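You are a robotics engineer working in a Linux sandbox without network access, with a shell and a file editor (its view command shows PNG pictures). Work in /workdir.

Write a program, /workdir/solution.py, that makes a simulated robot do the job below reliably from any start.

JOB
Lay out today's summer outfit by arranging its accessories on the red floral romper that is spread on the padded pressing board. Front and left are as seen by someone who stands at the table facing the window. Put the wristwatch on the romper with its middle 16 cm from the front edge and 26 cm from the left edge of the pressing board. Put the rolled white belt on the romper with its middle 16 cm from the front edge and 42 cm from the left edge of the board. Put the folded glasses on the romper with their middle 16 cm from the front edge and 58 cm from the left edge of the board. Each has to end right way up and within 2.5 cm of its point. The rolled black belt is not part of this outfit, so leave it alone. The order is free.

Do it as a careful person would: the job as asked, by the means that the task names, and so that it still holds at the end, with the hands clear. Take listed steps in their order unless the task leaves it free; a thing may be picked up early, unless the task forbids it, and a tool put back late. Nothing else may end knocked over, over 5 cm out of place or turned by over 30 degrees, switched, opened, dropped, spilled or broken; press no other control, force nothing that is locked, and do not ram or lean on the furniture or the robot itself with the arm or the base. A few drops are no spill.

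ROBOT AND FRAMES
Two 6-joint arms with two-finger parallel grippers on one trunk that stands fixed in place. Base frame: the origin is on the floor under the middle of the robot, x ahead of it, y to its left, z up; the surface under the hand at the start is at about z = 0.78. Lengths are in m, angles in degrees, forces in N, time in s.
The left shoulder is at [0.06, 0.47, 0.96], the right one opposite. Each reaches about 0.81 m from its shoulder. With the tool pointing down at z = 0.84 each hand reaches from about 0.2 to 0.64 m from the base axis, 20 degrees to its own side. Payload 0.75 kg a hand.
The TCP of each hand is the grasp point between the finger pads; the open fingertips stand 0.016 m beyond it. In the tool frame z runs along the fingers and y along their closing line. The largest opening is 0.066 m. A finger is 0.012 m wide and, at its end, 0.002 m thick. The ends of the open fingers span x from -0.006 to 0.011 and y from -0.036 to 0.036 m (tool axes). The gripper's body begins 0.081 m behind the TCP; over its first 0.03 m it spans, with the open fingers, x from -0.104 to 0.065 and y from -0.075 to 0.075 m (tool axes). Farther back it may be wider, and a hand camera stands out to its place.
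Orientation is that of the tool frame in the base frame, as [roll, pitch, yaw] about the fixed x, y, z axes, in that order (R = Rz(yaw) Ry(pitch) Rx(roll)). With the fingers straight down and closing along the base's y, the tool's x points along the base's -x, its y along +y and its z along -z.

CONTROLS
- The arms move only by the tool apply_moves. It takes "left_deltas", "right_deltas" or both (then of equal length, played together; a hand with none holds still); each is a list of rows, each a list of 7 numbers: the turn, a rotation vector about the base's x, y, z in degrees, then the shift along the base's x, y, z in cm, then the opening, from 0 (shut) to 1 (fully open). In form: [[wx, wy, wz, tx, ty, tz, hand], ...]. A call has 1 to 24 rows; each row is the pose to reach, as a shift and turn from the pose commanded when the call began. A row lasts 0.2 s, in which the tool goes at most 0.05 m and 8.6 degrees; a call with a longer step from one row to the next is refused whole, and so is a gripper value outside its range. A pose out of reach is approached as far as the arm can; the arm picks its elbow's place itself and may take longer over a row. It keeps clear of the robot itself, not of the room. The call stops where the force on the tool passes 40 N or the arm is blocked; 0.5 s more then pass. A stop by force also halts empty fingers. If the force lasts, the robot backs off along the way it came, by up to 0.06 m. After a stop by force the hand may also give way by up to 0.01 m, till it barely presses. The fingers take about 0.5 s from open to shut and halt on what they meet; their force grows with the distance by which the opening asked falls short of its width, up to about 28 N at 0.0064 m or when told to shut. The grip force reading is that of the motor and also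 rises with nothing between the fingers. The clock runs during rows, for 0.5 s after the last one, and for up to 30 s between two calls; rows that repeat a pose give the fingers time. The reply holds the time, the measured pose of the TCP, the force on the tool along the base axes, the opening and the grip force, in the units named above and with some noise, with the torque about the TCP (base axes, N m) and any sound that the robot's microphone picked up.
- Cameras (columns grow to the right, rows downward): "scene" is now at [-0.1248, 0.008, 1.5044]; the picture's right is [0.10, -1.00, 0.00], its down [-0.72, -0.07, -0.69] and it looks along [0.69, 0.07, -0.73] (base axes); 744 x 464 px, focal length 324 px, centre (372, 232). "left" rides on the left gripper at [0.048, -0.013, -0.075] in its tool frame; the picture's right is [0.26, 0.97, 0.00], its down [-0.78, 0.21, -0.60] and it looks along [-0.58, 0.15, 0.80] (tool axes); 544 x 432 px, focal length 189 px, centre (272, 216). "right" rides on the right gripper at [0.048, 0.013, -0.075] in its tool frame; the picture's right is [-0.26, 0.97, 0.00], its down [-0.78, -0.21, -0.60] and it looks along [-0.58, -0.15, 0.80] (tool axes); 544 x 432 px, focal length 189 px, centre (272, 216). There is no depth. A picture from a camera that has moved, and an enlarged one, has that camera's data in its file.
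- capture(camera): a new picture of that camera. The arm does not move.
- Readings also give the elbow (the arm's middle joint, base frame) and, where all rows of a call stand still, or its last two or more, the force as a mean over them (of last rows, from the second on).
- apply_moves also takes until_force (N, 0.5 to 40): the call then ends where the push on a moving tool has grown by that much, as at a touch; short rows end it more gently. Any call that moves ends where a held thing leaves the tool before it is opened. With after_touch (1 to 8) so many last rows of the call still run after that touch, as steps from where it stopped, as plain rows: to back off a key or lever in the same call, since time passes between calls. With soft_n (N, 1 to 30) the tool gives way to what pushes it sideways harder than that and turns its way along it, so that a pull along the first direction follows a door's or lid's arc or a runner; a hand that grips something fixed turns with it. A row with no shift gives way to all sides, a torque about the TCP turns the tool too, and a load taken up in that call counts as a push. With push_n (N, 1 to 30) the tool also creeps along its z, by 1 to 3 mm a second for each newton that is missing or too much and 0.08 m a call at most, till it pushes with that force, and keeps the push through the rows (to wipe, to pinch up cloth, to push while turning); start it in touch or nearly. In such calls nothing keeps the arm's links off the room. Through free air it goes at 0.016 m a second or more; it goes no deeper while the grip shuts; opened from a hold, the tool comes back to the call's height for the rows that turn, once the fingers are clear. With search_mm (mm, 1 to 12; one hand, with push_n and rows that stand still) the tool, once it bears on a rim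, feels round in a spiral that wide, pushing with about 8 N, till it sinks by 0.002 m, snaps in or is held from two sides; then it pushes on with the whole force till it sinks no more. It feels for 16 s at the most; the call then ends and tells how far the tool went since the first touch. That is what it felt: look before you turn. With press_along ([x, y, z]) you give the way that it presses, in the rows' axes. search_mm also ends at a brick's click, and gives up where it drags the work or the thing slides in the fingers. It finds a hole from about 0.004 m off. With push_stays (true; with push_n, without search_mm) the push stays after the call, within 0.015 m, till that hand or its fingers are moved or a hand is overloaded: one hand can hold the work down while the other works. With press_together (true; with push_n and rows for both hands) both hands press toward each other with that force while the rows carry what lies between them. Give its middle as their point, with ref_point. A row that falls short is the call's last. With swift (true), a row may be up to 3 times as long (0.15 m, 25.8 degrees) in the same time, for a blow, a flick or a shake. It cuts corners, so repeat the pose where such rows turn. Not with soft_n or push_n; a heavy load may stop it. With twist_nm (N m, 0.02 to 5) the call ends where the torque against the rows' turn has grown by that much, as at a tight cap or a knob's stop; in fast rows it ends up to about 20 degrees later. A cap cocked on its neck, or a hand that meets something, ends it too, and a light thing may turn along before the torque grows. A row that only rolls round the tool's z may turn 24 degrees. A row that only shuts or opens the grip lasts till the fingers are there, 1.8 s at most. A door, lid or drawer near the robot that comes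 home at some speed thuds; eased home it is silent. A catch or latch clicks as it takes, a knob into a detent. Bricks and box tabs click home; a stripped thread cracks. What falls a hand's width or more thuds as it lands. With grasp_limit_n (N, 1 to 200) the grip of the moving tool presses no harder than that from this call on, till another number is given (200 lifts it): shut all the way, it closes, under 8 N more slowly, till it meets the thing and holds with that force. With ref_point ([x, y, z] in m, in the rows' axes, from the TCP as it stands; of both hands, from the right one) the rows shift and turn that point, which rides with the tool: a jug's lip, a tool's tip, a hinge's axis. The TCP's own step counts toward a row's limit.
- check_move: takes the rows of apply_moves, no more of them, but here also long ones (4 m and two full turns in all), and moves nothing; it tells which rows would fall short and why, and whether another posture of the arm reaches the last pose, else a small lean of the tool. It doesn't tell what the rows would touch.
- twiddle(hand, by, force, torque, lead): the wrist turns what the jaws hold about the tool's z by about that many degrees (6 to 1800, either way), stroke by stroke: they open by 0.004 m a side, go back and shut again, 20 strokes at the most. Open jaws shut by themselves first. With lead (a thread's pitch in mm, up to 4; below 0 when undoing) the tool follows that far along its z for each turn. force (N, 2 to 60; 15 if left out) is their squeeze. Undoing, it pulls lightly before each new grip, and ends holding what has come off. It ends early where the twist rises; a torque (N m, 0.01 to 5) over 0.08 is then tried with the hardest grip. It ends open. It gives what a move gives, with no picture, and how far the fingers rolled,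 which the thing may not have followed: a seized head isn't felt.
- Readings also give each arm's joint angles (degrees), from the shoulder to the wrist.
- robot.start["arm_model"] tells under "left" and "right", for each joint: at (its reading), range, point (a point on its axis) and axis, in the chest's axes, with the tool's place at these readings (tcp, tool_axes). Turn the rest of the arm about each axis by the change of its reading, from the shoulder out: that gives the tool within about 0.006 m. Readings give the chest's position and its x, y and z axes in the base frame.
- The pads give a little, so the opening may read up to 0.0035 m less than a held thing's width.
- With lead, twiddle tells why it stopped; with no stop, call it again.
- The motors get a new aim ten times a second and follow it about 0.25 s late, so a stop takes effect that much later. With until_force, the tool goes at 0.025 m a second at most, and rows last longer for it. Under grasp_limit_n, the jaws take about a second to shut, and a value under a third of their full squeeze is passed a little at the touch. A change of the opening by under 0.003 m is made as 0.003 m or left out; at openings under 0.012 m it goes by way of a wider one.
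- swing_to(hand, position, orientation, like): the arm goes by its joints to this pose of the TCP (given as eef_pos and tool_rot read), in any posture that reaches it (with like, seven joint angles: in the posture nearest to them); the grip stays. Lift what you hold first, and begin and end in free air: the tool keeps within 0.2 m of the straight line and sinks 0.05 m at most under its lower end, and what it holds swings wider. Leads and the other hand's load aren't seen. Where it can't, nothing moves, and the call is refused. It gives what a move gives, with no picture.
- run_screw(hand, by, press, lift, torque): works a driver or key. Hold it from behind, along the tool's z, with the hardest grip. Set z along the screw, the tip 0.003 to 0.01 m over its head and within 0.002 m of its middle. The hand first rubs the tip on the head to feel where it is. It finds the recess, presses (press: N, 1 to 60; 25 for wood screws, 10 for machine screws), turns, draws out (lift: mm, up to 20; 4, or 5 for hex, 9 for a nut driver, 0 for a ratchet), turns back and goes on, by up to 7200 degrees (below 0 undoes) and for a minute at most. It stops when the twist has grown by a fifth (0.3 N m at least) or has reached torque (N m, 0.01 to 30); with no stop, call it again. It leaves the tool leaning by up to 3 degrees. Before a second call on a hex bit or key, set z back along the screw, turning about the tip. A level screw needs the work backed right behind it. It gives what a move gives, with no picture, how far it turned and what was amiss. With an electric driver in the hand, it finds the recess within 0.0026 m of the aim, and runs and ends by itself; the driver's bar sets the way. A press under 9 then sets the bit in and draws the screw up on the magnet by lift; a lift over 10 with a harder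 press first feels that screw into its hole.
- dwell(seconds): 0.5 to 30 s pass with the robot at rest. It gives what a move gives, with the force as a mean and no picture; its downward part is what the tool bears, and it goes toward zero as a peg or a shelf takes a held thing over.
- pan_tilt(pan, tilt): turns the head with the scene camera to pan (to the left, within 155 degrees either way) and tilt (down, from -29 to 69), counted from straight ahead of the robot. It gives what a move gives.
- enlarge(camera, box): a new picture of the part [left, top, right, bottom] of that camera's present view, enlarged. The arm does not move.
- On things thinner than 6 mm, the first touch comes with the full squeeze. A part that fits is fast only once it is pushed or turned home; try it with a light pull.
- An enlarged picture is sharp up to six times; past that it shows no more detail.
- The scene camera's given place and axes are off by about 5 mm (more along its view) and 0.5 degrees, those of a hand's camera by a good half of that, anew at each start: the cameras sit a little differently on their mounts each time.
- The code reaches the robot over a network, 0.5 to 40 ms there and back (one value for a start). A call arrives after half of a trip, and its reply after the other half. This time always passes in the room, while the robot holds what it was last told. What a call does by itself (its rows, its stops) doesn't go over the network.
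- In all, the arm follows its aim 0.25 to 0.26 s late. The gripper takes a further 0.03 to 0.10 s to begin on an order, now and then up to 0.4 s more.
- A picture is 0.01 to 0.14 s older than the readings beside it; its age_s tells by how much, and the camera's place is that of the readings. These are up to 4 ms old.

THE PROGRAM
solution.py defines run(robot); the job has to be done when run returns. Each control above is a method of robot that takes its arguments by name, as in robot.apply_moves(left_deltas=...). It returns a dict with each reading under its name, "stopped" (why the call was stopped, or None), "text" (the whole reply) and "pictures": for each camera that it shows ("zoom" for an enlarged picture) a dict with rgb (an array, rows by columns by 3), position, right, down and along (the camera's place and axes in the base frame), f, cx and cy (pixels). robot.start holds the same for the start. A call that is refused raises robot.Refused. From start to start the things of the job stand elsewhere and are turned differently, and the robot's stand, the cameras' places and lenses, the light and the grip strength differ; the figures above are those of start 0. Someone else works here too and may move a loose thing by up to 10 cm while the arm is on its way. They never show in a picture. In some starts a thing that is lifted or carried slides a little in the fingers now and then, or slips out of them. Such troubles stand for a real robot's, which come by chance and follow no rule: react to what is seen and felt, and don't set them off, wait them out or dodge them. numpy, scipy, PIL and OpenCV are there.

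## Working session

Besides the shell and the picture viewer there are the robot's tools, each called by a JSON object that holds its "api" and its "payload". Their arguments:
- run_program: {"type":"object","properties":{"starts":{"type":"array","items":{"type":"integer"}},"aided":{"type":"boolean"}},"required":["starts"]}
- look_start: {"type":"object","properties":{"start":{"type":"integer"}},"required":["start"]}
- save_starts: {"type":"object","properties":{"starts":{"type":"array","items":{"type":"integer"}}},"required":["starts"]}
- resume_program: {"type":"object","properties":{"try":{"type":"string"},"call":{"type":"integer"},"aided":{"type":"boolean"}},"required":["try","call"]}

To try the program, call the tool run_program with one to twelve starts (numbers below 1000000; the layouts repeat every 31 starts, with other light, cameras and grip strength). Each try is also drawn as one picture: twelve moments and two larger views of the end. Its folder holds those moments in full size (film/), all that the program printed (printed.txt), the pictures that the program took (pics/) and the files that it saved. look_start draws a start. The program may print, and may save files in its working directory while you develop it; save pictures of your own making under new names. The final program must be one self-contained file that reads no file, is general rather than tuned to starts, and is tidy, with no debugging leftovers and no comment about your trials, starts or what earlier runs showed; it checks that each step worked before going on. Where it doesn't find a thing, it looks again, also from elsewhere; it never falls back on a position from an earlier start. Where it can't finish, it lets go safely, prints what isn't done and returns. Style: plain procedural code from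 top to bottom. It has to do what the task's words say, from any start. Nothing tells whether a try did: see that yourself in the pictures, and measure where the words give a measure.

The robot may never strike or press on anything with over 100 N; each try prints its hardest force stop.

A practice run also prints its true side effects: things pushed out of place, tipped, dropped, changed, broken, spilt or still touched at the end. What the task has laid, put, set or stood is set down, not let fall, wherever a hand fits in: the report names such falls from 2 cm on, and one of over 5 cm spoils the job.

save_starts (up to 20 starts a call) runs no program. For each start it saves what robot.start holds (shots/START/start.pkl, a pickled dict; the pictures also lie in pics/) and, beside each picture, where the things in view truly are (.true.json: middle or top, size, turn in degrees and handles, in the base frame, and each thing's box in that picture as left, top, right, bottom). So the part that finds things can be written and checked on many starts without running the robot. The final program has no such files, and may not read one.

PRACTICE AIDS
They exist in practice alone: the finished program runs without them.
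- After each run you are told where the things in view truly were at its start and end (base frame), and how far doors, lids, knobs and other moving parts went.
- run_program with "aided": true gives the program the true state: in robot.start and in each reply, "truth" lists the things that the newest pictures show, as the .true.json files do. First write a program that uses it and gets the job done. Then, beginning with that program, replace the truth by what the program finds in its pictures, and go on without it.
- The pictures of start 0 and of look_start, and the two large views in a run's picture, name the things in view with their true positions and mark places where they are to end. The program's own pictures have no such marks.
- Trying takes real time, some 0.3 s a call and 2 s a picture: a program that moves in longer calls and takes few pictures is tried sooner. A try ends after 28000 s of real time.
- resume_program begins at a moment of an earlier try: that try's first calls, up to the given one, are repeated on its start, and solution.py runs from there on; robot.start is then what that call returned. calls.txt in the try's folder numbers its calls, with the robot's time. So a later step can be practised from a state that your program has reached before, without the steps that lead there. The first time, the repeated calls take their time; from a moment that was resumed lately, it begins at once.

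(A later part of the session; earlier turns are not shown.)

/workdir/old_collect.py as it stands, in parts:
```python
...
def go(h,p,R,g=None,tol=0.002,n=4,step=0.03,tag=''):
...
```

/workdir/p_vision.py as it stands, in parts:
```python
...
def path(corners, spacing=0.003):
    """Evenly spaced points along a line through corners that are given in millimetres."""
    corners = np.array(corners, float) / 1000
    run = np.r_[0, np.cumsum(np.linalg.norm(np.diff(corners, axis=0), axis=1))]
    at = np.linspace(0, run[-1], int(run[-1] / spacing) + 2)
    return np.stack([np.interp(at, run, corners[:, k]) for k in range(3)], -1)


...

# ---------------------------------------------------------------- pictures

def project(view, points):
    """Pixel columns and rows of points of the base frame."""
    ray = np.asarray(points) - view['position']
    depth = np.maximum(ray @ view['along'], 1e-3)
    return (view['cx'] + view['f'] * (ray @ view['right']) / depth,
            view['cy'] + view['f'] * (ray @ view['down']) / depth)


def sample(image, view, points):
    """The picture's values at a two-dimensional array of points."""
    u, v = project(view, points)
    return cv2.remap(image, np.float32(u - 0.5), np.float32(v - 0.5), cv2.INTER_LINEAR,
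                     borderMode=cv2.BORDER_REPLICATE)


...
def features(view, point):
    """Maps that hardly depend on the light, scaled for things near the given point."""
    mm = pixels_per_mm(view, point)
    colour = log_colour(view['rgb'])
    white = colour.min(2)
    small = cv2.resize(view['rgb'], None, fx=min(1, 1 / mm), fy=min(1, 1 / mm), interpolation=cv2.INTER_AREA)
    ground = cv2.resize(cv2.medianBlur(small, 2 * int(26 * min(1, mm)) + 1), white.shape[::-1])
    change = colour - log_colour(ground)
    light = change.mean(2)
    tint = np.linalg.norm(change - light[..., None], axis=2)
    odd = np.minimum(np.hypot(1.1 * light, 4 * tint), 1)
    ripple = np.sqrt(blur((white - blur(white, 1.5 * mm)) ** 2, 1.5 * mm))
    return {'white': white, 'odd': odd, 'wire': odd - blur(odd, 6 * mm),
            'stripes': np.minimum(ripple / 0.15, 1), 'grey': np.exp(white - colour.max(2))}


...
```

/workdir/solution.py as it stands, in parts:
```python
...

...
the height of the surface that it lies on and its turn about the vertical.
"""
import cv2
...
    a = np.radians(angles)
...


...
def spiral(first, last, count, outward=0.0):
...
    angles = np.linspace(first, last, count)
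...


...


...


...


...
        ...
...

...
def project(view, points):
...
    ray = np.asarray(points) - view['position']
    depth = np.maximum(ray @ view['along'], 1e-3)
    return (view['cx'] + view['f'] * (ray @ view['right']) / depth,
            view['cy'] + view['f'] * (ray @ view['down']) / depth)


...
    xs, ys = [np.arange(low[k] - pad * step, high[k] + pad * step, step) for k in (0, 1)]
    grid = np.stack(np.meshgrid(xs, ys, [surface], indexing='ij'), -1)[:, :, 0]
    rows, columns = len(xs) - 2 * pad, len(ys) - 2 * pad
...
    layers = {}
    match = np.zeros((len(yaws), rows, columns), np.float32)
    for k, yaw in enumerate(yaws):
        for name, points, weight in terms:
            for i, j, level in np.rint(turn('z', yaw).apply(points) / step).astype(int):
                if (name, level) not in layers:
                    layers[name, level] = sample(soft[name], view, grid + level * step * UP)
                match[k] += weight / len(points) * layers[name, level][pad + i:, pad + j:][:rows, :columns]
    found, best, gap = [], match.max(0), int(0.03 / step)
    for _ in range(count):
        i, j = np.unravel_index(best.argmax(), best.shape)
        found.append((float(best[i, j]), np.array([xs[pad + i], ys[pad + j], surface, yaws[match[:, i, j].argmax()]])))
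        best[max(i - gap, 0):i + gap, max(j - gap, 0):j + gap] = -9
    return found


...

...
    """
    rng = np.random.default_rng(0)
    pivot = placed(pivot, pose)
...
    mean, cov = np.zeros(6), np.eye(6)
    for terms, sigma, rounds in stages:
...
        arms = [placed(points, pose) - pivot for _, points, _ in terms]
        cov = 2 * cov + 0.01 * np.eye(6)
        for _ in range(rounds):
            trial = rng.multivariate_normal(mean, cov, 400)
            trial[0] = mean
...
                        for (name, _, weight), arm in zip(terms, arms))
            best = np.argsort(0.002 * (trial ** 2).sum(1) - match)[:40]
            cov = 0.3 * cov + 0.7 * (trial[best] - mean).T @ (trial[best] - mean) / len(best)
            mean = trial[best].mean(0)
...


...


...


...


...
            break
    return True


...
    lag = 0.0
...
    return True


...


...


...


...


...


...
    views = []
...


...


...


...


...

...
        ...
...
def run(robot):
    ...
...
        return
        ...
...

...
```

```bash
cd /workdir && cp p_vision.py old_vision.py && sed -i 's/from p_vision import/from old_vision import/' t_scan.py && cp solution.py old_collect.py && cat > main.py <<'E'
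"""Lay the wristwatch, the white belt and the glasses out on the romper.

Lengths are in metres and angles in degrees.  The pose of a thing is (x, y, z, yaw): its place,
the height of the surface that it lies on and its turn about the vertical.
"""
import cv2
import numpy as np
from scipy.spatial import cKDTree
from scipy.spatial.transform import Rotation

FROM_FRONT = 0.16
FROM_LEFT = {'watch': 0.26, 'belt': 0.42, 'glasses': 0.58}
NEAR_ENOUGH = 0.016
MOST_TRIES = 6

TABLE = 0.780
CLOTH = 0.794
BOARD_SIZE = (0.60, 0.84)
UP = np.array([0.0, 0.0, 1.0])
SHOULDER = {'left': np.array([0.06, 0.47, 0.96]), 'right': np.array([0.06, -0.47, 0.96])}
FULLY_OPEN = 0.066

READINGS = {}                                            # the robot's latest reply
JAWS = {'left': FULLY_OPEN, 'right': FULLY_OPEN}         # the openings asked for
CAMERAS = {}                                             # each camera's data on its mount
MOUNT_ERROR = {}                                         # how far it truly sits from there


# ---------------------------------------------------------------- shapes

def turn(axis, degrees):
    return Rotation.from_euler(axis, degrees, degrees=True)


def placed(points, pose):
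    return turn('z', pose[3]).apply(points) + pose[:3]


def path(corners, spacing=0.003):
    """Evenly spaced points along a line through corners that are given in millimetres."""
    corners = np.array(corners, float) / 1000
    length = np.r_[0, np.cumsum(np.linalg.norm(np.diff(corners, axis=0), axis=1))]
    at = np.linspace(0, length[-1], int(length[-1] / spacing) + 2)
    return np.stack([np.interp(at, length, corners[:, k]) for k in range(3)], -1)


def arc(height, radius, angles):
    """Level points round the vertical axis; the radius may change from point to point."""
    a = np.radians(angles)
    return np.stack([radius * np.cos(a), radius * np.sin(a), height + 0 * a], -1)


def rings(height, radii, count):
    return np.vstack([arc(height, radius, np.arange(count) * 360 / count) for radius in radii])


def spiral(first, last, count, outward=0.0):
    """Points on the upper edge of a rolled belt, by the angle from its buckle end."""
    angles = np.linspace(first, last, count)
    return arc(0.038, 0.0436 - 0.0052 * angles / 360 + outward, -angles)


def strap(across):
    return np.vstack([path([(26 * s, y, 4), (104 * s, y, 2)], 0.008) for s in (-1, 1) for y in across])


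def lens_rim(side):
    a = np.linspace(0, 2 * np.pi, 25)
    u, v = [np.sign(w) * np.abs(w) ** 0.8 for w in (np.cos(a), np.sin(a))]
    return path(np.stack([33.3 * side + 26 * u, -13 + 7.3 * v, 20 + 18 * v], -1), 0.005)


def board_edges(grow):
    """The board's front and side edges, from the middle of its front, moved out by some mm."""
    half = BOARD_SIZE[1] * 500
    return np.vstack([path([(2 - grow, 20 - half, 1), (2 - grow, half - 20, 1)], 0.02)]
                     + [path([(20, s * (half + grow), 9), (260, s * (half + grow), 9)], 0.006) for s in (-1, 1)])


def finger_edges(grow):
    """The outline of the open fingertips in the tool frame, moved out by some mm."""
    return np.vstack([path([(-3.4 - grow, 33 * s, -5), (-0.6 - grow, 33 * s, 14.2 + grow),
                            (9.5 + grow, 33 * s, 14.2 + grow), (14 + grow, 40.5 * s, -5)], 0.001) for s in (-1, 1)])


def hand_body(opening):
    """Points on the fingers and on the gripper's body, in the tool frame."""
    fingers = [(x, side * min(opening / 2 + thick, 0.075), 0.016 - back)
               for back in np.arange(0, 0.097, 0.006) for side in (-1, 1)
               for x in np.linspace(-0.003 - 0.17 * back, 0.011 + 0.3 * back, 4) for thick in (0, 0.002 + 0.42 * back)]
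    body = [(x, y, z) for x in np.linspace(-0.104, 0.065, 9) for y in np.linspace(-0.075, 0.075, 9) for z in (-0.081, -0.111)]
    return np.array(fingers + body)


BUCKLE = path([(46.6, -11.5, 36), (75.6, 3, 36), (78.6, 3, 30), (78.6, 3, 4)])
FRAME = np.vstack([
    lens_rim(1), lens_rim(-1), path([(-8, -8.5, 31), (8, -8.5, 31)]),
    path([(61, -7.5, 32.5), (67, -4.5, 30), (65, 8, 25.5), (-35, 21, 18.5), (-56, 16, 2.5)]),
    path([(-61, -7.5, 32.5), (-67, -4.5, 31), (-65, 2.5, 29), (39, 14, 18.5), (57, 9.5, 2.5)])])

# For each kind of thing:
#   rough, fine  how it looks: rows of (feature map, points on the thing, weight)
#   least, sure  the fine match at which it may be there, and at which it surely is
#   yaws, flips  the turns to search, and further turns that look much alike
#   heart        the point that pictures fix best
#   middle       the middle of its outline
#   body         points on its outside
#   straddle     how far the fingers go in past its top, with some room to spare
#   width, force what the jaws read when they hold it, and how hard they may
KINDS = {
    'watch': dict(
        rough=[('odd', strap((0,)), 0.6), ('odd', strap((-19, 19)), -0.6),
               ('white', rings(0.0095, (0.003, 0.009), 8), 0.6), ('white', rings(0.0095, (0.025,), 16), -0.6)],
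        fine=[('odd', strap((-6, 6)), 0.4), ('odd', strap((-13, 13)), -0.4),
              ('white', rings(0.0095, (0.0159,), 40), 0.7), ('white', rings(0.0095, (0.0177,), 40), -0.7)],
        least=0.45, sure=0.6, yaws=range(0, 180, 4), flips=(0,), heart=(0, 0, 0.0095), middle=(0, 0, 0),
        body=np.vstack([rings(0.01, (0.02,), 20), path([(-117, -10, 3), (117, -10, 3), (117, 10, 3), (-117, 10, 3)], 0.006)]),
        straddle=0.025, width=(0.031, 0.044), force=20),
    'belt': dict(
        rough=[('stripes', rings(0.038, (0.027, 0.036), 14), 0.5), ('stripes', rings(0.038, (0.012, 0.051), 14), -0.5),
               ('grey', rings(0.038, (0.027, 0.036), 14), 0.5), ('grey', rings(0.038, (0.056,), 14), -0.5)],
        fine=[('white', spiral(5, 1530, 150), 1.0), ('white', spiral(5, 1170, 110, -0.0026), -0.8),
              ('white', spiral(5, 355, 30, 0.0026), -0.2), ('wire', BUCKLE, 0.3)],
        least=0.45, sure=0.6, yaws=(0,), flips=range(0, 360, 30), heart=(0, 0, 0.038), middle=(0.0196, -0.001, 0),
        body=np.vstack([BUCKLE, rings(0.038, (0.02, 0.032), 20)] + [rings(z, (0.044,), 48) for z in (0.008, 0.018, 0.028, 0.038)]),
        straddle=0.032, width=(0.016, 0.034), force=200),
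    'glasses': dict(
        rough=[('wire', FRAME[::2], 1.0)], fine=[('wire', FRAME, 1.0)],
        least=0.22, sure=0.33, yaws=range(0, 360, 6), flips=(0, 180), heart=(0, 0, 0.022), middle=(0, 0, 0),
        body=FRAME, straddle=0.05, width=(0.028, 0.050), force=14)}
KINDS['black belt'] = KINDS['belt']


def surface_at(board, point):
    x, y, _ = turn('z', -board[3]).apply(np.r_[point[:2] - board[:2], 0])
    return CLOTH if 0 < x < BOARD_SIZE[0] and abs(y) < BOARD_SIZE[1] / 2 else TABLE


def goal_point(board, name):
    return placed((FROM_FRONT, BOARD_SIZE[1] / 2 - FROM_LEFT[name], CLOTH - TABLE), board)


def goal_pose(board, name, yaw):
    return np.r_[goal_point(board, name) - turn('z', yaw).apply(KINDS[name]['middle']), yaw]


def miss(board, name, pose):
    return np.linalg.norm((placed(KINDS[name]['middle'], pose) - goal_point(board, name))[:2])


# ---------------------------------------------------------------- matching shapes to pictures

def project(view, points):
    """Pixel columns and rows of points."""
    ray = np.asarray(points) - view['position']
    depth = np.maximum(ray @ view['along'], 1e-3)
    return (view['cx'] + view['f'] * (ray @ view['right']) / depth,
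            view['cy'] + view['f'] * (ray @ view['down']) / depth)


def sample(image, view, points):
    """The picture's values at a two-dimensional array of points."""
    u, v = project(view, points)
    return cv2.remap(image, np.float32(u - 0.5), np.float32(v - 0.5), cv2.INTER_LINEAR,
                     borderMode=cv2.BORDER_REPLICATE)


def pixels_per_mm(view, point):
    return view['f'] / max((np.asarray(point) - view['position']) @ view['along'], 0.05) / 1000


def blur(image, sigma):
    return cv2.GaussianBlur(image, (0, 0), max(sigma, 0.3))


def log_colour(rgb):
    return np.log(blur(rgb.astype(np.float32), 0.6) + 12)


def features(view, point):
    """Maps that hardly depend on the light, scaled for things near the given point."""
    mm = pixels_per_mm(view, point)
    colour = log_colour(view['rgb'])
    white = colour.min(2)
    small = cv2.resize(view['rgb'], None, fx=min(1, 1 / mm), fy=min(1, 1 / mm), interpolation=cv2.INTER_AREA)
    ground = cv2.resize(cv2.medianBlur(small, 2 * int(26 * min(1, mm)) + 1), white.shape[::-1])
    change = colour - log_colour(ground)
    light = change.mean(2)
    tint = np.linalg.norm(change - light[..., None], axis=2)
    odd = np.minimum(np.hypot(1.1 * light, 4 * tint), 1)
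    ripple = np.sqrt(blur((white - blur(white, 1.5 * mm)) ** 2, 1.5 * mm))
    return {'white': white, 'bright': colour.max(2), 'odd': odd, 'wire': odd - blur(odd, 6 * mm),
            'stripes': np.minimum(ripple / 0.15, 1), 'grey': np.exp(white - colour.max(2))}


def scan(view, maps, terms, low, high, surface, yaws, count=1, step=0.003):
    """The best few (match, pose) of a shape that lies on a level surface between two corners."""
    pad = int(max(np.linalg.norm(points, axis=1).max() for _, points, _ in terms) / step) + 2
    xs, ys = [np.arange(low[k] - pad * step, high[k] + pad * step, step) for k in (0, 1)]
    grid = np.stack(np.meshgrid(xs, ys, [surface], indexing='ij'), -1)[:, :, 0]
    rows, columns = len(xs) - 2 * pad, len(ys) - 2 * pad
    sigma = 670 * step * pixels_per_mm(view, grid.mean((0, 1)))
    soft = {name: blur(maps[name], sigma) for name in {term[0] for term in terms}}
    layers = {}
    match = np.zeros((len(yaws), rows, columns), np.float32)
    for k, yaw in enumerate(yaws):
        for name, points, weight in terms:
            for i, j, level in np.rint(turn('z', yaw).apply(points) / step).astype(int):
                if (name, level) not in layers:
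                    layers[name, level] = sample(soft[name], view, grid + level * step * UP)
                match[k] += weight / len(points) * layers[name, level][pad + i:, pad + j:][:rows, :columns]
    found, best, gap = [], match.max(0), int(0.03 / step)
    for _ in range(count):
        i, j = np.unravel_index(best.argmax(), best.shape)
        found.append((float(best[i, j]), np.array([xs[pad + i], ys[pad + j], surface, yaws[match[:, i, j].argmax()]])))
        best[max(i - gap, 0):i + gap, max(j - gap, 0):j + gap] = -9
    return found


def fit(view, maps, stages, pose, pivot, spread):
    """Shift and turn a shape till it best matches the maps; gives (match, pose).

    A stage is (terms, blur in mm, rounds).  `spread` tells how far the shape is expected to
    shift sideways and along the line of sight, to tilt and to turn about its pivot.
    """
    rng = np.random.default_rng(0)
    pivot = placed(pivot, pose)
    mm = pixels_per_mm(view, pivot)
    sight = (pivot - view['position']) / np.linalg.norm(pivot - view['position'])
    directions = np.array([(1, 0, 0), (0, 1, 0), sight])
    spread = np.array(spread, float)[[0, 0, 1, 2, 2, 3]]
    mean, cov = np.zeros(6), np.eye(6)
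    for terms, sigma, rounds in stages:
        soft = {name: blur(maps[name], sigma * mm) for name in {term[0] for term in terms}}
        arms = [placed(points, pose) - pivot for _, points, _ in terms]
        cov = 2 * cov + 0.01 * np.eye(6)
        for _ in range(rounds):
            trial = rng.multivariate_normal(mean, cov, 400)
            trial[0] = mean
            shifts, turns = (trial * spread)[:, :3] @ directions, (trial * spread)[:, 3:]
            axes = Rotation.from_rotvec(turns, degrees=True).as_matrix().transpose(0, 2, 1)
            match = sum(weight * sample(soft[name], view, arm @ axes + pivot + shifts[:, None]).mean(1)
                        for (name, _, weight), arm in zip(terms, arms))
            best = np.argsort(0.002 * (trial ** 2).sum(1) - match)[:40]
            cov = 0.3 * cov + 0.7 * (trial[best] - mean).T @ (trial[best] - mean) / len(best)
            mean = trial[best].mean(0)
    return float(match[best[0]]), pose + np.r_[shifts[best[0]], turns[best[0], 2]]


def fit_thing(view, maps, kind, pose, spread):
    stages = [(kind['rough'], 2.5, 5), (kind['rough'] + kind['fine'], 1.0, 6), (kind['fine'], 0.4, 8)]
    return fit(view, maps, stages, pose, kind['heart'], spread)


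def outline_terms(name, edges, grow):
    return [(name, edges(grow), 1.0), (name, edges(-grow), -1.0)]


def best_of(matches):
    return max(matches, key=lambda found: found[0])


# ---------------------------------------------------------------- moving a hand

def attitude(heading, lean, side=0):
    """The tool pointing down, its fingertips leaning toward the heading and to the left of it."""
    return turn('z', heading) * turn('x', side) * turn('y', 180 - lean)


def tool_pose(hand):
    return np.array(READINGS[hand + '_eef_pos']), turn('xyz', READINGS[hand + '_tool_rot'])


def rows_to(hand, position, rotation, shares):
    """Rows that cover the given shares of the way from the measured pose to another one."""
    here, facing = tool_pose(hand)
    way = np.r_[(rotation * facing.inv()).as_rotvec(degrees=True), (position - here) * 100]
    return [(way * share).tolist() + [JAWS[hand] / FULLY_OPEN] for share in shares]


def move(robot, hand, position, rotation, pace=0.03, tries=1, within=0.002):
    """Go straight to a pose, making up for the joints' friction in further tries; False if stopped."""
    for _ in range(tries):
        here, facing = tool_pose(hand)
        angle = np.degrees((rotation * facing.inv()).magnitude())
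        count = int(min(max(np.linalg.norm(position - here) / pace, angle / 6), 23)) + 1
        rows = rows_to(hand, position, rotation, np.arange(1, count + 1) / count)
        READINGS.update(robot.apply_moves(**{hand + '_deltas': rows}))
        if READINGS['stopped']:
            return False
        if np.linalg.norm(position - tool_pose(hand)[0]) < within:
            break
    return True


def creep(robot, hand, position, rotation, way, step=0.005):
    """Go up or down to a pose in short steps along a line; False if the hand comes to rest on something."""
    start = left = (position - tool_pose(hand)[0]) @ way
    lag = 0.0
    while left > 0.001:
        ahead = min(step, left + 0.001)
        if not move(robot, hand, position - way * (left - ahead), rotation):
            return False
        before, left = left, (position - tool_pose(hand)[0]) @ way
        lag = max(0.0, lag + 0.7 * ahead - (before - left))
        if lag > (0.005 if start - left > 0.005 and way[2] < 0 else 0.03):
            return False
    return True


def ease_off(robot, hand):
    """Take the push off what the hand rests on; the joints' friction keeps it about where it is."""
    here, facing = tool_pose(hand)
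    move(robot, hand, here + 0.012 * UP, facing)


def set_jaws(robot, hand, opening, force=200):
    JAWS[hand] = opening
    rows = [[0, 0, 0, 0, 0, 0, opening / FULLY_OPEN]] * 2
    READINGS.update(robot.apply_moves(**{hand + '_deltas': rows}, grasp_limit_n=force))


def holds(hand, name):
    least, most = KINDS[name]['width']
    return least < READINGS[hand + '_opening'] < most


def park(robot, hand):
    """Go up, then beside the work and out of the scene camera's way."""
    here, facing = tool_pose(hand)
    if here[2] < 0.91:
        inward = 0.1 * (SHOULDER[hand] - here) * (1, 1, 0)
        move(robot, hand, np.r_[(here + inward)[:2], 0.94], facing, tries=2, within=0.03)
    move(robot, hand, SHOULDER[hand] + (0.24, 0, 0.06), attitude(0, 0), pace=0.04, tries=2, within=0.03)


# ---------------------------------------------------------------- looking

def carried(view, position, rotation):
    """A camera's data in the frame in which its present frame has the given pose."""
    axes = {key: rotation.apply(view[key]) for key in ('right', 'down', 'along')}
    return dict(view, position=rotation.apply(view['position']) + position, **axes)


def in_tool_frame(view, hand):
    here, facing = tool_pose(hand)
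    return carried(view, -facing.inv().apply(here), facing.inv())


def picture(robot, camera, points):
    """An enlarged picture of the part of the camera's view that holds the points."""
    origin, rotation = (np.zeros(3), Rotation.identity()) if camera == 'scene' else tool_pose(camera)
    u, v = project(carried(CAMERAS[camera], origin, rotation), points)
    height, width = CAMERAS[camera]['rgb'].shape[:2]
    left, top = int(np.clip(u.min(), 0, width - 40)), int(np.clip(v.min(), 0, height - 40))
    box = [left, top, int(np.clip(u.max(), left + 40, width)), int(np.clip(v.max(), top + 40, height))]
    view = robot.enlarge(camera=camera, box=box)['pictures']['zoom']
    return dict(view, position=view['position'] + rotation.apply(MOUNT_ERROR.get(camera, np.zeros(3))))


def around(points, margin):
    return np.vstack([points + (a * margin, b * margin, 0) for a in (-1, 1) for b in (-1, 1)])


def calibrate_hand(robot, hand):
    """Park the hand and find where its camera sits, from where it shows the fingertips."""
    CAMERAS[hand] = in_tool_frame(robot.start['pictures'][hand], hand)
    views = []
    for _ in range(2):
        here, facing = tool_pose(hand)
        views.append(in_tool_frame(picture(robot, hand, facing.apply(around(finger_edges(8), 0.008)) + here), hand))
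        if len(views) == 1:
            park(robot, hand)
    maps = [{'bright': log_colour(view['rgb']).max(2)} for view in views]
    stages = [(outline_terms('bright', finger_edges, grow), sigma, 6) for grow, sigma in ((3, 2.5), (2, 1), (1, 0.3))]
    match, pose = best_of(fit(view, bright, stages, np.r_[depth * view['along'], 0], (0, 0, 0), (0.002, 0.003, 0, 0))
                          for view, bright in zip(views, maps) for depth in (-0.005, 0, 0.005))
    if match > 0.3:
        MOUNT_ERROR[hand] = -pose[:3]


def find_board(robot, pan, tilt):
    """The pose of the middle of the board's front edge, or None.  Its width also ranges the camera."""
    READINGS.update(robot.pan_tilt(pan=pan, tilt=tilt))
    view = CAMERAS['scene'] = robot.capture(camera='scene')['pictures']['scene']
    colour = log_colour(view['rgb'])
    maps = {'warm': np.tanh(2 * (colour[..., 1] - colour[..., 2]))}
    _, pose = scan(view, maps, outline_terms('warm', board_edges, 12), (0.25, -0.35), (0.7, 0.3), TABLE,
                   range(-20, 21, 2), step=0.006)[0]
    stages = [(outline_terms('warm', board_edges, grow), sigma, 8) for grow, sigma in ((8, 4), (3, 1))]
    match, pose = fit(view, maps, stages, pose, (0, 0, 0), (0.005, 0.01, 0, 1))
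    if match < 0.15:
        return None
    MOUNT_ERROR['scene'] = view['along'] * (TABLE - pose[2]) / view['along'][2]
    return pose + np.r_[MOUNT_ERROR['scene'], 0]


def belt_is_white(view, maps, pose):
    toward = view['position'] - pose[:3]
    angles = np.degrees(np.arctan2(toward[1], toward[0])) + np.arange(-50, 51, 5)
    wall = np.stack([arc(height, 0.041, angles) for height in (0.01, 0.018, 0.026)]) + pose[:3]
    ground = rings(0, (0.08, 0.1), 24)[None] + pose[:3]
    return np.median(sample(maps['white'], view, wall)) > np.median(sample(maps['bright'], view, ground)) - 1.1


def examine(robot, board, name, spot):
    """Look closely for a kind of thing near a spot; gives (match, pose, name of what is there)."""
    kind = KINDS[name]
    spot = np.r_[spot[:2], surface_at(board, spot)]
    view = picture(robot, 'scene', around(spot + [(0, 0, 0), (0, 0, 0.04)], 0.04 + np.abs(kind['body']).max()))
    maps = features(view, spot)
    _, pose = scan(view, maps, kind['rough'], spot - 0.03, spot + 0.03, spot[2], kind['yaws'])[0]
    spread = (0.003, 0, 0, 15 if kind is KINDS['belt'] else 4)
    match, pose = best_of(fit_thing(view, maps, kind, pose + (0, 0, 0, flip), spread) for flip in kind['flips'])
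    if kind is KINDS['belt']:
        name = 'belt' if belt_is_white(view, maps, pose) else 'black belt'
    return match, pose, name


def likely_spots(robot, board, name, expected, tiles):
    """Where to look for a thing: first where it should be, then where the whole work area hints at it."""
    if name in expected:
        yield expected[name]
    if not tiles:
        for y in (0.22, -0.3):
            middle = np.array([0.48, y, (TABLE + CLOTH) / 2])
            view = picture(robot, 'scene', around(middle[None], 0.31))
            tiles.append((middle, view, features(view, middle)))
    kind = KINDS[name]
    hints = [hint for middle, view, maps in tiles
             for hint in scan(view, maps, kind['rough'], middle - 0.28, middle + 0.28, middle[2], kind['yaws'], 4)]
    for _, spot in sorted(hints, key=lambda hint: -hint[0])[:5]:
        yield spot


def survey(robot, board, expected):
    """The poses of the things that the scene camera finds, by name."""
    things, tiles = {}, []
    for name, kind in KINDS.items():
        best = kind['least']
        for spot in likely_spots(robot, board, name, expected, tiles):
            if any(other != name and np.linalg.norm((pose - spot)[:2]) < 0.025 for other, pose in things.items()):
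                continue
            match, pose, found = examine(robot, board, name, spot)
            if found == name and match > best:
                best, things[name] = match, pose
            if best > kind['sure']:
                break
    return things


def hand_look(robot, hand, name, pose, search=0.0):
    """The pose of a thing near the given one, as the hand has to go by it, or None."""
    kind = KINDS[name]
    core = kind['body'][np.abs(kind['body'][:, 0]) < 0.07]
    view = picture(robot, hand, around(placed(core, pose), 0.015 + search))
    maps = features(view, placed(kind['heart'], pose))
    if search:
        _, pose = scan(view, maps, kind['rough'], pose[:2] - search, pose[:2] + search, pose[2], [pose[3]])[0]
    match, pose = fit_thing(view, maps, kind, pose, (0.004, 0.008 if search else 0.004, 3, 3))
    return pose if match > 0.8 * kind['least'] else None


# ---------------------------------------------------------------- choosing a grasp

def grasps(name):
    """Ways to take a thing, in its own frame: (dislike, TCP, tool rotation, way in, opening)."""
    def grasp(dislike, spot, tip_height, rotation, opening, way=None):
        tips = rotation.apply([(x, y * opening, 0.015) for x in (-0.001, 0.01) for y in (-0.5, 0.5)])
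        way = rotation.apply(UP) if way is None else way
        return dislike, np.r_[spot[:2], tip_height - tips[:, 2].min()], rotation, way, opening

    if name == 'watch':
        return [grasp(lean / 60, np.zeros(2), 0.0025, attitude(heading, lean), 0.054, -UP)
                for heading in (0, 180) for lean in (20, 30, 35, 40, 45)]
    if name == 'belt':
        return [grasp(lean / 60, turn('z', heading).apply((0.003, side * 0.029, 0)), 0.021, attitude(heading, lean), 0.048)
                for heading in range(0, 360, 15) for side in (-1, 1) for lean in (20, 30, 35)
                if abs((heading + 90 * side + 180) % 360 - 180) > 55]
    return [grasp(lean / 60 + (20 - tip) / 30 + abs(along) * 20, np.array([along, 0.001]), 0.008,
                  attitude(heading, lean, tip if heading else -tip), 0.056)
            for heading in (0, 180) for lean in (10, 18, 25) for tip in (20, 10, 0) for along in (-0.015, 0, 0.015)]


def tool_at(grasp, pose):
    """The tool's position and rotation, and its way in, for a thing at the given pose."""
    _, point, rotation, way, _ = grasp
    return placed(point, pose), turn('z', pose[3]) * rotation, turn('z', pose[3]).apply(way)


def strain(hand, grasp, pose):
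    """How awkward it is for an arm to hold a thing there: stretched, cramped, twisted or with a straight wrist."""
    position, rotation, _ = tool_at(grasp, pose)
    wrist = position - rotation.apply(0.2 * UP) - SHOULDER[hand]
    reach = np.linalg.norm(wrist)
    outward = np.r_[wrist[:2], 0] / np.linalg.norm(wrist[:2])
    if not 0.17 < reach < 0.592 or rotation.apply((-1, 0, 0)) @ outward < -0.45:
        return np.inf
    slope = np.arcsin(wrist[2] / reach) - np.arccos(reach / 0.606)
    bend = np.degrees(np.arccos(rotation.apply(UP) @ (np.cos(slope) * outward + np.sin(slope) * UP)))
    return max(reach - 0.555, 0) * 30 + max(28 - bend, 0) / 8


def crowding(obstacles, points, room):
    return max(room - obstacles.query(points, distance_upper_bound=room)[0].min(), 0) / room


def obstacles_for(board, things, name):
    """The board's front edge, the other things and the places that are kept for them."""
    edge = path([(0, -500 * BOARD_SIZE[1], 12), (0, 500 * BOARD_SIZE[1], 12)], 0.004)
    others = [placed(KINDS[other]['body'], pose) for other, pose in things.items() if other != name]
    return cKDTree(np.vstack([placed(edge, board)] + others))


def make_plan(robot, board, things, name):
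    """The best (hand, grasp, end pose) that is in reach and clear of the other things, or None."""
    pose = things[name]
    obstacles = obstacles_for(board, things, name)
    kept = [rings(0.005, (0.055,), 40) + goal_point(board, other) for other in FROM_LEFT
            if other != name and (other not in things or miss(board, other, things[other]) > NEAR_ENOUGH)]
    neighbours = cKDTree(np.vstack([obstacles.data] + kept))
    ends = [goal_pose(board, name, pose[3] + change) for change in range(-175, 180, 5)]
    ends = [(abs(end[3] - pose[3]) / 90 + 3 * crowding(neighbours, placed(KINDS[name]['body'], end), 0.035), end) for end in ends]
    plans = []
    for grasp in grasps(name):
        body = grasp[2].apply(hand_body(grasp[4])) + grasp[1]
        for hand in SHOULDER:
            taking = grasp[0] + strain(hand, grasp, pose) + 5 * crowding(obstacles, placed(body, pose), 0.012)
            if np.isfinite(taking):
                costs = [(taking + cost + strain(hand, grasp, end), end) for cost, end in ends]
                plans += [(cost + 5 * crowding(obstacles, placed(body, end), 0.015), hand, grasp, end)
                          for cost, end in costs if np.isfinite(cost)]
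    for _, hand, grasp, end in sorted(plans, key=lambda plan: plan[0])[:30]:
        stops = [tool_at(grasp, pose + (end - pose) * share) for share in (0, 0.5, 1)]
        rows = [rows_to(hand, position, rotation, [1])[0] for position, rotation, _ in stops]
        if 'every row is in reach' in robot.check_move(**{hand + '_deltas': rows})['text']:
            return hand, grasp, end
    return None


def carrying_height(board, things, name, grasp, end):
    """How high the underside of a thing travels: just over the romper, unless something is in its way."""
    obstacles = obstacles_for(board, things, name)
    load = np.vstack([KINDS[name]['body'], grasp[2].apply(hand_body(grasp[4])) + grasp[1]])
    poses = [things[name] + (end - things[name]) * share for share in np.linspace(0.15, 0.9, 12)]
    for height in CLOTH + np.array([0.022, 0.034, 0.046]):
        if not any(crowding(obstacles, placed(load, np.r_[pose[:2], height, pose[3]]), 0.012) for pose in poses):
            return height
    return CLOTH + 0.058


# ---------------------------------------------------------------- taking and laying down

def off_line(hand, grasp, pose):
    """How far the hand is from the line along which it has to go in."""
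    position, _, way = tool_at(grasp, pose)
    return np.linalg.norm(np.cross(position - tool_pose(hand)[0], way))


def withdraw(robot, hand, name, way):
    """Take the open fingers out from around a thing, the way they came."""
    here, facing = tool_pose(hand)
    creep(robot, hand, here - way * KINDS[name]['straddle'], facing, -way, step=0.01)


def take(robot, hand, name, grasp, pose, slack):
    """Grip a thing; gives its pose as the hand found it, or None if the hand is still empty."""
    kind = KINDS[name]
    position, rotation, way = tool_at(grasp, pose)
    JAWS[hand] = grasp[4]
    over = position - way * (kind['straddle'] + 0.03)
    if not (move(robot, hand, over + 0.05 * UP, rotation, pace=0.04) and move(robot, hand, over, rotation)):
        return None
    seen = hand_look(robot, hand, name, pose, search=0.035)
    if seen is None or np.linalg.norm((seen - pose)[:2]) > slack:
        return None

    for _ in range(6):
        position, rotation, way = tool_at(grasp, seen)
        move(robot, hand, position - way * kind['straddle'], rotation, tries=3)
        before, seen = seen, hand_look(robot, hand, name, seen)
        if seen is None or np.linalg.norm((seen - before)[:2]) > 0.012:
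            return None
        if off_line(hand, grasp, seen) < 0.003:
            break
    else:
        return None

    position, rotation, way = tool_at(grasp, seen)
    if not creep(robot, hand, position, rotation, way):
        ease_off(robot, hand)
    seen = hand_look(robot, hand, name, seen)
    if seen is not None and np.linalg.norm(tool_at(grasp, seen)[0] - tool_pose(hand)[0]) < 0.009:
        set_jaws(robot, hand, 0.0, kind['force'])
        if holds(hand, name):
            return seen
        set_jaws(robot, hand, grasp[4])
    withdraw(robot, hand, name, way)
    return None


def set_down(robot, hand, name, grasp, pose):
    """Lower the held thing onto the surface at the given pose till it rests there, and let go."""
    position, rotation, way = tool_at(grasp, pose)
    if READINGS[hand + '_opening'] > 0.003:
        if not creep(robot, hand, position - 0.02 * UP, rotation, -UP):
            ease_off(robot, hand)
        set_jaws(robot, hand, grasp[4])
        withdraw(robot, hand, name, way)


def lay_out(robot, board, things, name, slack):
    """One try at bringing a thing to its place; gives the pose where it should be now."""
    plan = make_plan(robot, board, things, name)
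    if plan is None:
        return things[name]
    hand, grasp, end = plan
    start = take(robot, hand, name, grasp, things[name], slack)
    if start is None:
        park(robot, hand)
        return things[name]

    hand_offset = start - things[name]
    height = carrying_height(board, things, name, grasp, end)
    for pose, within in ((things[name], 0.005), (end, 0.003)):
        position, rotation, _ = tool_at(grasp, np.r_[pose[:2], height, pose[3]] + hand_offset)
        arrived = move(robot, hand, position, rotation, pace=0.02, tries=4, within=within)
        if not arrived:
            break
    if not arrived:
        here = tool_pose(hand)[0]
        end = pose + np.r_[(here - position)[:2], 0, 0]
        end[2] = surface_at(board, end)
    set_down(robot, hand, name, grasp, end + hand_offset)
    park(robot, hand)
    return end


def run(robot):
    READINGS.update(robot.start)
    for hand in SHOULDER:
        calibrate_hand(robot, hand)
    board = find_board(robot, -4, 52)
    if board is None:
        print('Not done: the pressing board was not found.')
        return

    tries = dict.fromkeys(FROM_LEFT, 0)
    things = survey(robot, board, {})
    while True:
        waiting = [name for name in FROM_LEFT if name in things and tries[name] < MOST_TRIES
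                   and miss(board, name, things[name]) > NEAR_ENOUGH]
        if not waiting:
            break
        name = waiting[0]
        tries[name] += 1
        expected = dict(things, **{name: lay_out(robot, board, things, name, 0.022 if tries[name] == 1 else 0.035)})
        things = survey(robot, board, expected)

    for name in FROM_LEFT:
        if name not in things:
            print(f'Not done: the {name} was not found lying right way up.')
        elif miss(board, name, things[name]) > 0.025:
            print(f'Not done: the {name} lies {100 * miss(board, name, things[name]):.1f} cm from its point.')
E
cat > devtail.py <<'E'


# ======== development logging ========
import pickle as _pk, traceback as _tb, time as _time
_LOG = []
_TRUTH = {}
np.set_printoptions(precision=4, suppress=True, linewidth=200)
def _say(s): _LOG.append(dict(kind='txt', s=s))
class _Proxy:
    def __init__(s, r): s.r = r; s.start = r.start; s.Refused = r.Refused; s.n = 0
    def __getattr__(s, k):
        def f(**kw):
            r = getattr(s.r, k)(**kw); s.n += 1
            for t in r.get('truth') or []: _TRUTH[t['name']] = t
            if k in ('enlarge', 'capture'):
                p = list(r['pictures'].values())[0]; i = sum(e['kind'] == 'pic' for e in _LOG)
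                p = dict(p); p['rgb'] = cv2.imencode('.png', p['rgb'])[1]
                _LOG.append(dict(kind='pic', c=kw['camera'], tag=_STACK[-1] if _STACK else '', pic=p, truth=r.get('truth'), alltruth=dict(_TRUTH), mount=dict(MOUNT_ERROR), r={a: b for a, b in READINGS.items() if a not in ('pictures', 'truth')}))
                _say(f'    #{s.n} pic {i} {kw}')
            elif k == 'apply_moves':
                h = 'left' if 'left_deltas' in kw else 'right'; row = np.array(kw[h + '_deltas'][-1])
                d = (np.array(r[h + '_eef_pos']) - READINGS[h + '_eef_pos']) * 1000
                snd = [l for l in r['text'].split('\n') if 'sound' in l or 'short' in l or 'heard' in l]
                _say(f"    #{s.n} t{r['time']:.0f} {h[0]} cmd {np.round(row[3:6]*10,1)} got {np.round(d,1)} at {r[h+'_eef_pos']} F{r[h+'_ft_force']} o {r[h+'_opening']} j6 {r[h+'_joint angles'][5]} {r['stopped'] or ''} {snd or ''}")
            elif k == 'check_move': _say(f"    #{s.n} check {r['text'][:150]!r}")
            return r
        return f
_STACK = []
_NM = {'watch': 'wristwatch', 'belt': 'white belt', 'glasses': 'folded glasses', 'black belt': 'rolled belt'}
def _true(name):
    t = _TRUTH.get(_NM[name])
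    return None if t is None else np.r_[t['centre'][:2], t['foot_top_z'][0], t['yaw'], t['tilt']]
def _vs(name, pose):
    t = _true(name)
    if t is None or pose is None: return ''
    return f"vs true {np.round((placed(KINDS[name]['middle'], pose) - t[:3]) * 1000, 1)} yaw {(pose[3]-t[3]+180)%360-180:.0f} tilt {t[4]}"
def _wrap(name, show):
    g = globals(); f = g[name]
    def w(*a, **k):
        _STACK.append(name + ' ' + ' '.join(x for x in a if isinstance(x, str)))
        if name in ('take', 'set_down', 'lay_out', 'survey', 'withdraw', 'ease_off', 'park'): _say('> ' + _STACK[-1])
        try: r = f(*a, **k)
        finally: _STACK.pop()
        s = show(r, *a, **k)
        if s: _say(f'{name}: {s}')
        return r
    g[name] = w
_M = [0]
def _keep(r, *a): _M[0] = r[0]
def _pose(r, *a, **k): _LOG.append(dict(kind='pose', pose=r, match=_M[0]))
_wrap('fit_thing', _keep)
_wrap('examine', lambda r, rb, b, n, s: _pose(r[1]) or f'{n} at {s[:2]} -> {r[2]} m {r[0]:.2f} {r[1]} {_vs(r[2], r[1])}')
_wrap('hand_look', lambda r, rb, h, n, p, **k: _pose(r) or f'{n} m {_M[0]:.2f} {r} change {None if r is None else np.round((r-p)*[1000,1000,1000,1],1)} {_vs(n, r)}')
_wrap('find_board', lambda r, *a: f'{r} {MOUNT_ERROR}')
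_wrap('survey', lambda r, rb, b, e: ' '.join(f'{n} miss {miss(b,n,p)*1000:.0f}' for n, p in r.items() if n in FROM_LEFT) + f' missing {[n for n in KINDS if n not in r]}')
def _plan(r, rb, b, th, n):
    if r is None: return 'NONE'
    h, g, e = r; z = g[2].apply(UP); R = tool_at(g, th[n])[1]; x = R.apply((-1, 0, 0))
    body = g[2].apply(hand_body(g[4])) + g[1]; ob = obstacles_for(b, th, n)
    return f'{n} {h} point {g[1]} z {z} az {np.degrees(np.arctan2(x[1],x[0])):.0f} turn {e[3]-th[n][3]:.0f} strain {strain(h,g,th[n]):.2f} {strain(h,g,e):.2f} clear {ob.query(placed(body,th[n]))[0].min()*1000:.0f} {ob.query(placed(body,e))[0].min()*1000:.0f}'
_wrap('make_plan', _plan)
_wrap('carrying_height', lambda r, *a: f'{r:.3f}')
_wrap('creep', lambda r, rb, h, p, *a, **k: f'{r} left {np.round((p - tool_pose(h)[0])*1000,1)}')
_wrap('take', lambda r, rb, h, n, g, *a: 'FAILED' if r is None else f'ok width {READINGS[h+"_opening"]} off {np.round((tool_at(g,r)[0]-tool_pose(h)[0])*1000,1)}')
for _n in ('set_down', 'lay_out', 'withdraw', 'ease_off', 'park'): _wrap(_n, lambda *a, **k: '')
_run = run
def run(robot):
    p = _Proxy(robot)
    try: _run(p)
    except Exception: _say(_tb.format_exc()); print(_tb.format_exc()[-600:])
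    finally:
        _pk.dump(_LOG, open('log.pkl', 'wb'))
        open('log.txt', 'w').write('\n'.join(e['s'] for e in _LOG if e['kind'] == 'txt') + '\n')
        S = [e['s'] for e in _LOG if e['kind'] == 'txt']
        print('takes', sum(s.startswith('take:') for s in S), 'failed', sum(s == 'take: FAILED' for s in S), [s for s in S if s.startswith('survey:')][-1:])
E
cat > build.sh <<'E'
#!/bin/bash
cd /workdir; if [ "$1" = final ]; then cp main.py solution.py; else cat main.py devtail.py > solution.py; fi; python -c "import solution"
E
chmod +x build.sh; ./build.sh
cat > sh2.py <<'E'
import sys,pickle,cv2,numpy as np
from PIL import Image,ImageDraw
def load(d):
    L=[];
    for e in pickle.load(open(d+'/log.pkl','rb')):
        if e['kind']=='pic':
            e['pic']=dict(e['pic'],rgb=cv2.imdecode(e['pic']['rgb'],1)); L.append(e)
        elif e['kind']=='pose' and L: L[-1]['pose']=e['pose']
    return L
def sheet(ims,labels,W=400,out='pics/a.png',nc=None):
    H=int(W*.72); nc=nc or max(1,1600//W)
    m=Image.new('RGB',(W*min(nc,len(ims)),H*((len(ims)+nc-1)//nc)))
    for j,(a,l) in enumerate(zip(ims,labels)):
        im=Image.fromarray(a); s=min(W/im.width,H/im.height); im=im.resize((int(im.width*s),int(im.height*s)),Image.LANCZOS); ImageDraw.Draw(im).text((3,3),l,fill=(0,255,0))
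        m.paste(im,((j%nc)*W,(j//nc)*H))
    m.save(out)
if __name__=='__main__':
    L=load(sys.argv[1])
    if len(sys.argv)==2: print([(i,e['c'],e['tag']) for i,e in enumerate(L)]); sys.exit()
    idx=[i for i,e in enumerate(L) if e['c']!='scene'][4:] if sys.argv[2]=='hand' else [int(a) for a in sys.argv[2].split(',')]
    sheet([L[i]['pic']['rgb'] for i in idx],[f"{i} {L[i]['tag']}" for i in idx],int(sys.argv[3]) if len(sys.argv)>3 else 400)
E
python - <<'E'
import sys; sys.path.insert(0,'/workdir')
from main import *
print(attitude(0,30).as_matrix().round(2), attitude(0,0,-20).apply(UP), attitude(180,0,20).apply(UP))
for n in FROM_LEFT: print(n,len(grasps(n)),grasps(n)[1])
E
```

```text
[[-0.87  0.    0.5 ]
 [ 0.    1.    0.  ]
 [-0.5   0.   -0.87]] [ 1.22464680e-16 -3.42020143e-01 -9.39692621e-01] [-1.64350067e-16 -3.42020143e-01 -9.39692621e-01]
watch 10 (0.5, array([0.        , 0.        , 0.02049038]), Rotation.from_matrix(array([[-0.8660254,  0.       ,  0.5      ],
                            [ 0.       ,  1.       ,  0.       ],
                            [-0.5      ,  0.       , -0.8660254]])), array([-0., -0., -1.]), 0.054)
belt 102 (0.5, array([ 0.003     , -0.029     ,  0.03899038]), Rotation.from_matrix(array([[-0.8660254,  0.       ,  0.5      ],
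                            [ 0.       ,  1.       ,  0.       ],
                            [-0.5      ,  0.       , -0.8660254]])), array([ 0.5      ,  0.       , -0.8660254]), 0.048)
glasses 54 (0.16666666666666666, array([0.        , 0.001     , 0.03308957]), Rotation.from_matrix(array([[-9.84807753e-01, -3.46944695e-18,  1.73648178e-01],
                            [-5.93911746e-02,  9.39692621e-01, -3.36824089e-01],
                            [-1.63175911e-01, -3.42020143e-01, -9.25416578e-01]])), array([ 0.17364818, -0.33682409, -0.92541658]), 0.056)
```

{"api": "run_program", "payload": {"starts": [9], "aided": true}}

```text
start 9: the program ran to its end; ended at 397 s after 532 calls; force stops 0; side effects: none; picture: runs/007_start9/film.png
truly, at the start (base frame, m): white belt middle [0.302, -0.082, 0.799], turned 0.0 degrees; red floral romper middle [0.765, -0.074, 0.793], its own corners [[0.477, -0.44, 0.793], [1.052, -0.439, 0.793], [1.005, 0.283, 0.793], [0.526, 0.283, 0.793]], 100% lying open; folded glasses middle [0.36, -0.219, 0.801], turned 0.0 degrees; wristwatch middle [0.281, 0.151, 0.785], turned 90.0 degrees; rolled belt middle [0.35, -0.4, 0.799], turned 0.0 degrees
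truly, at the end (base frame, m): white belt middle [0.293, -0.084, 0.799], turned 1.0 degrees; red floral romper middle [0.765, -0.074, 0.793], its own corners [[0.477, -0.437, 0.793], [1.052, -0.44, 0.793], [1.005, 0.283, 0.793], [0.526, 0.281, 0.793]], 100% lying open; folded glasses middle [0.639, -0.242, 0.814], turned 9.0 degrees; wristwatch middle [0.621, 0.098, 0.799], turned 130.0 degrees; rolled belt middle [0.35, -0.4, 0.799], turned 0.0 degrees; left hasp middle [0.444, -0.79, 0.873], turned to 100.0 degrees (shut 0.0, open 100.0)
truly, parts that move: left hasp turns from 0 (shut) to 100 (open) degrees: 100 at the start, 100 to 100 on the way, 100 at the end; left table drawer slides from 0 (shut) to 340 (open) mm: 0 at the start, 0 to 0 on the way, 0 at the end; iron heat dial turns from 0 (shut) to 270 (open) degrees: 0 at the start, 0 to 0 on the way, 0 at the end
Not done: the watch was not found lying right way up.
Not done: the belt lies 33.1 cm from its point.
takes 18 failed 16 ["survey: belt miss 331 glasses miss 20 missing ['watch']"]
```

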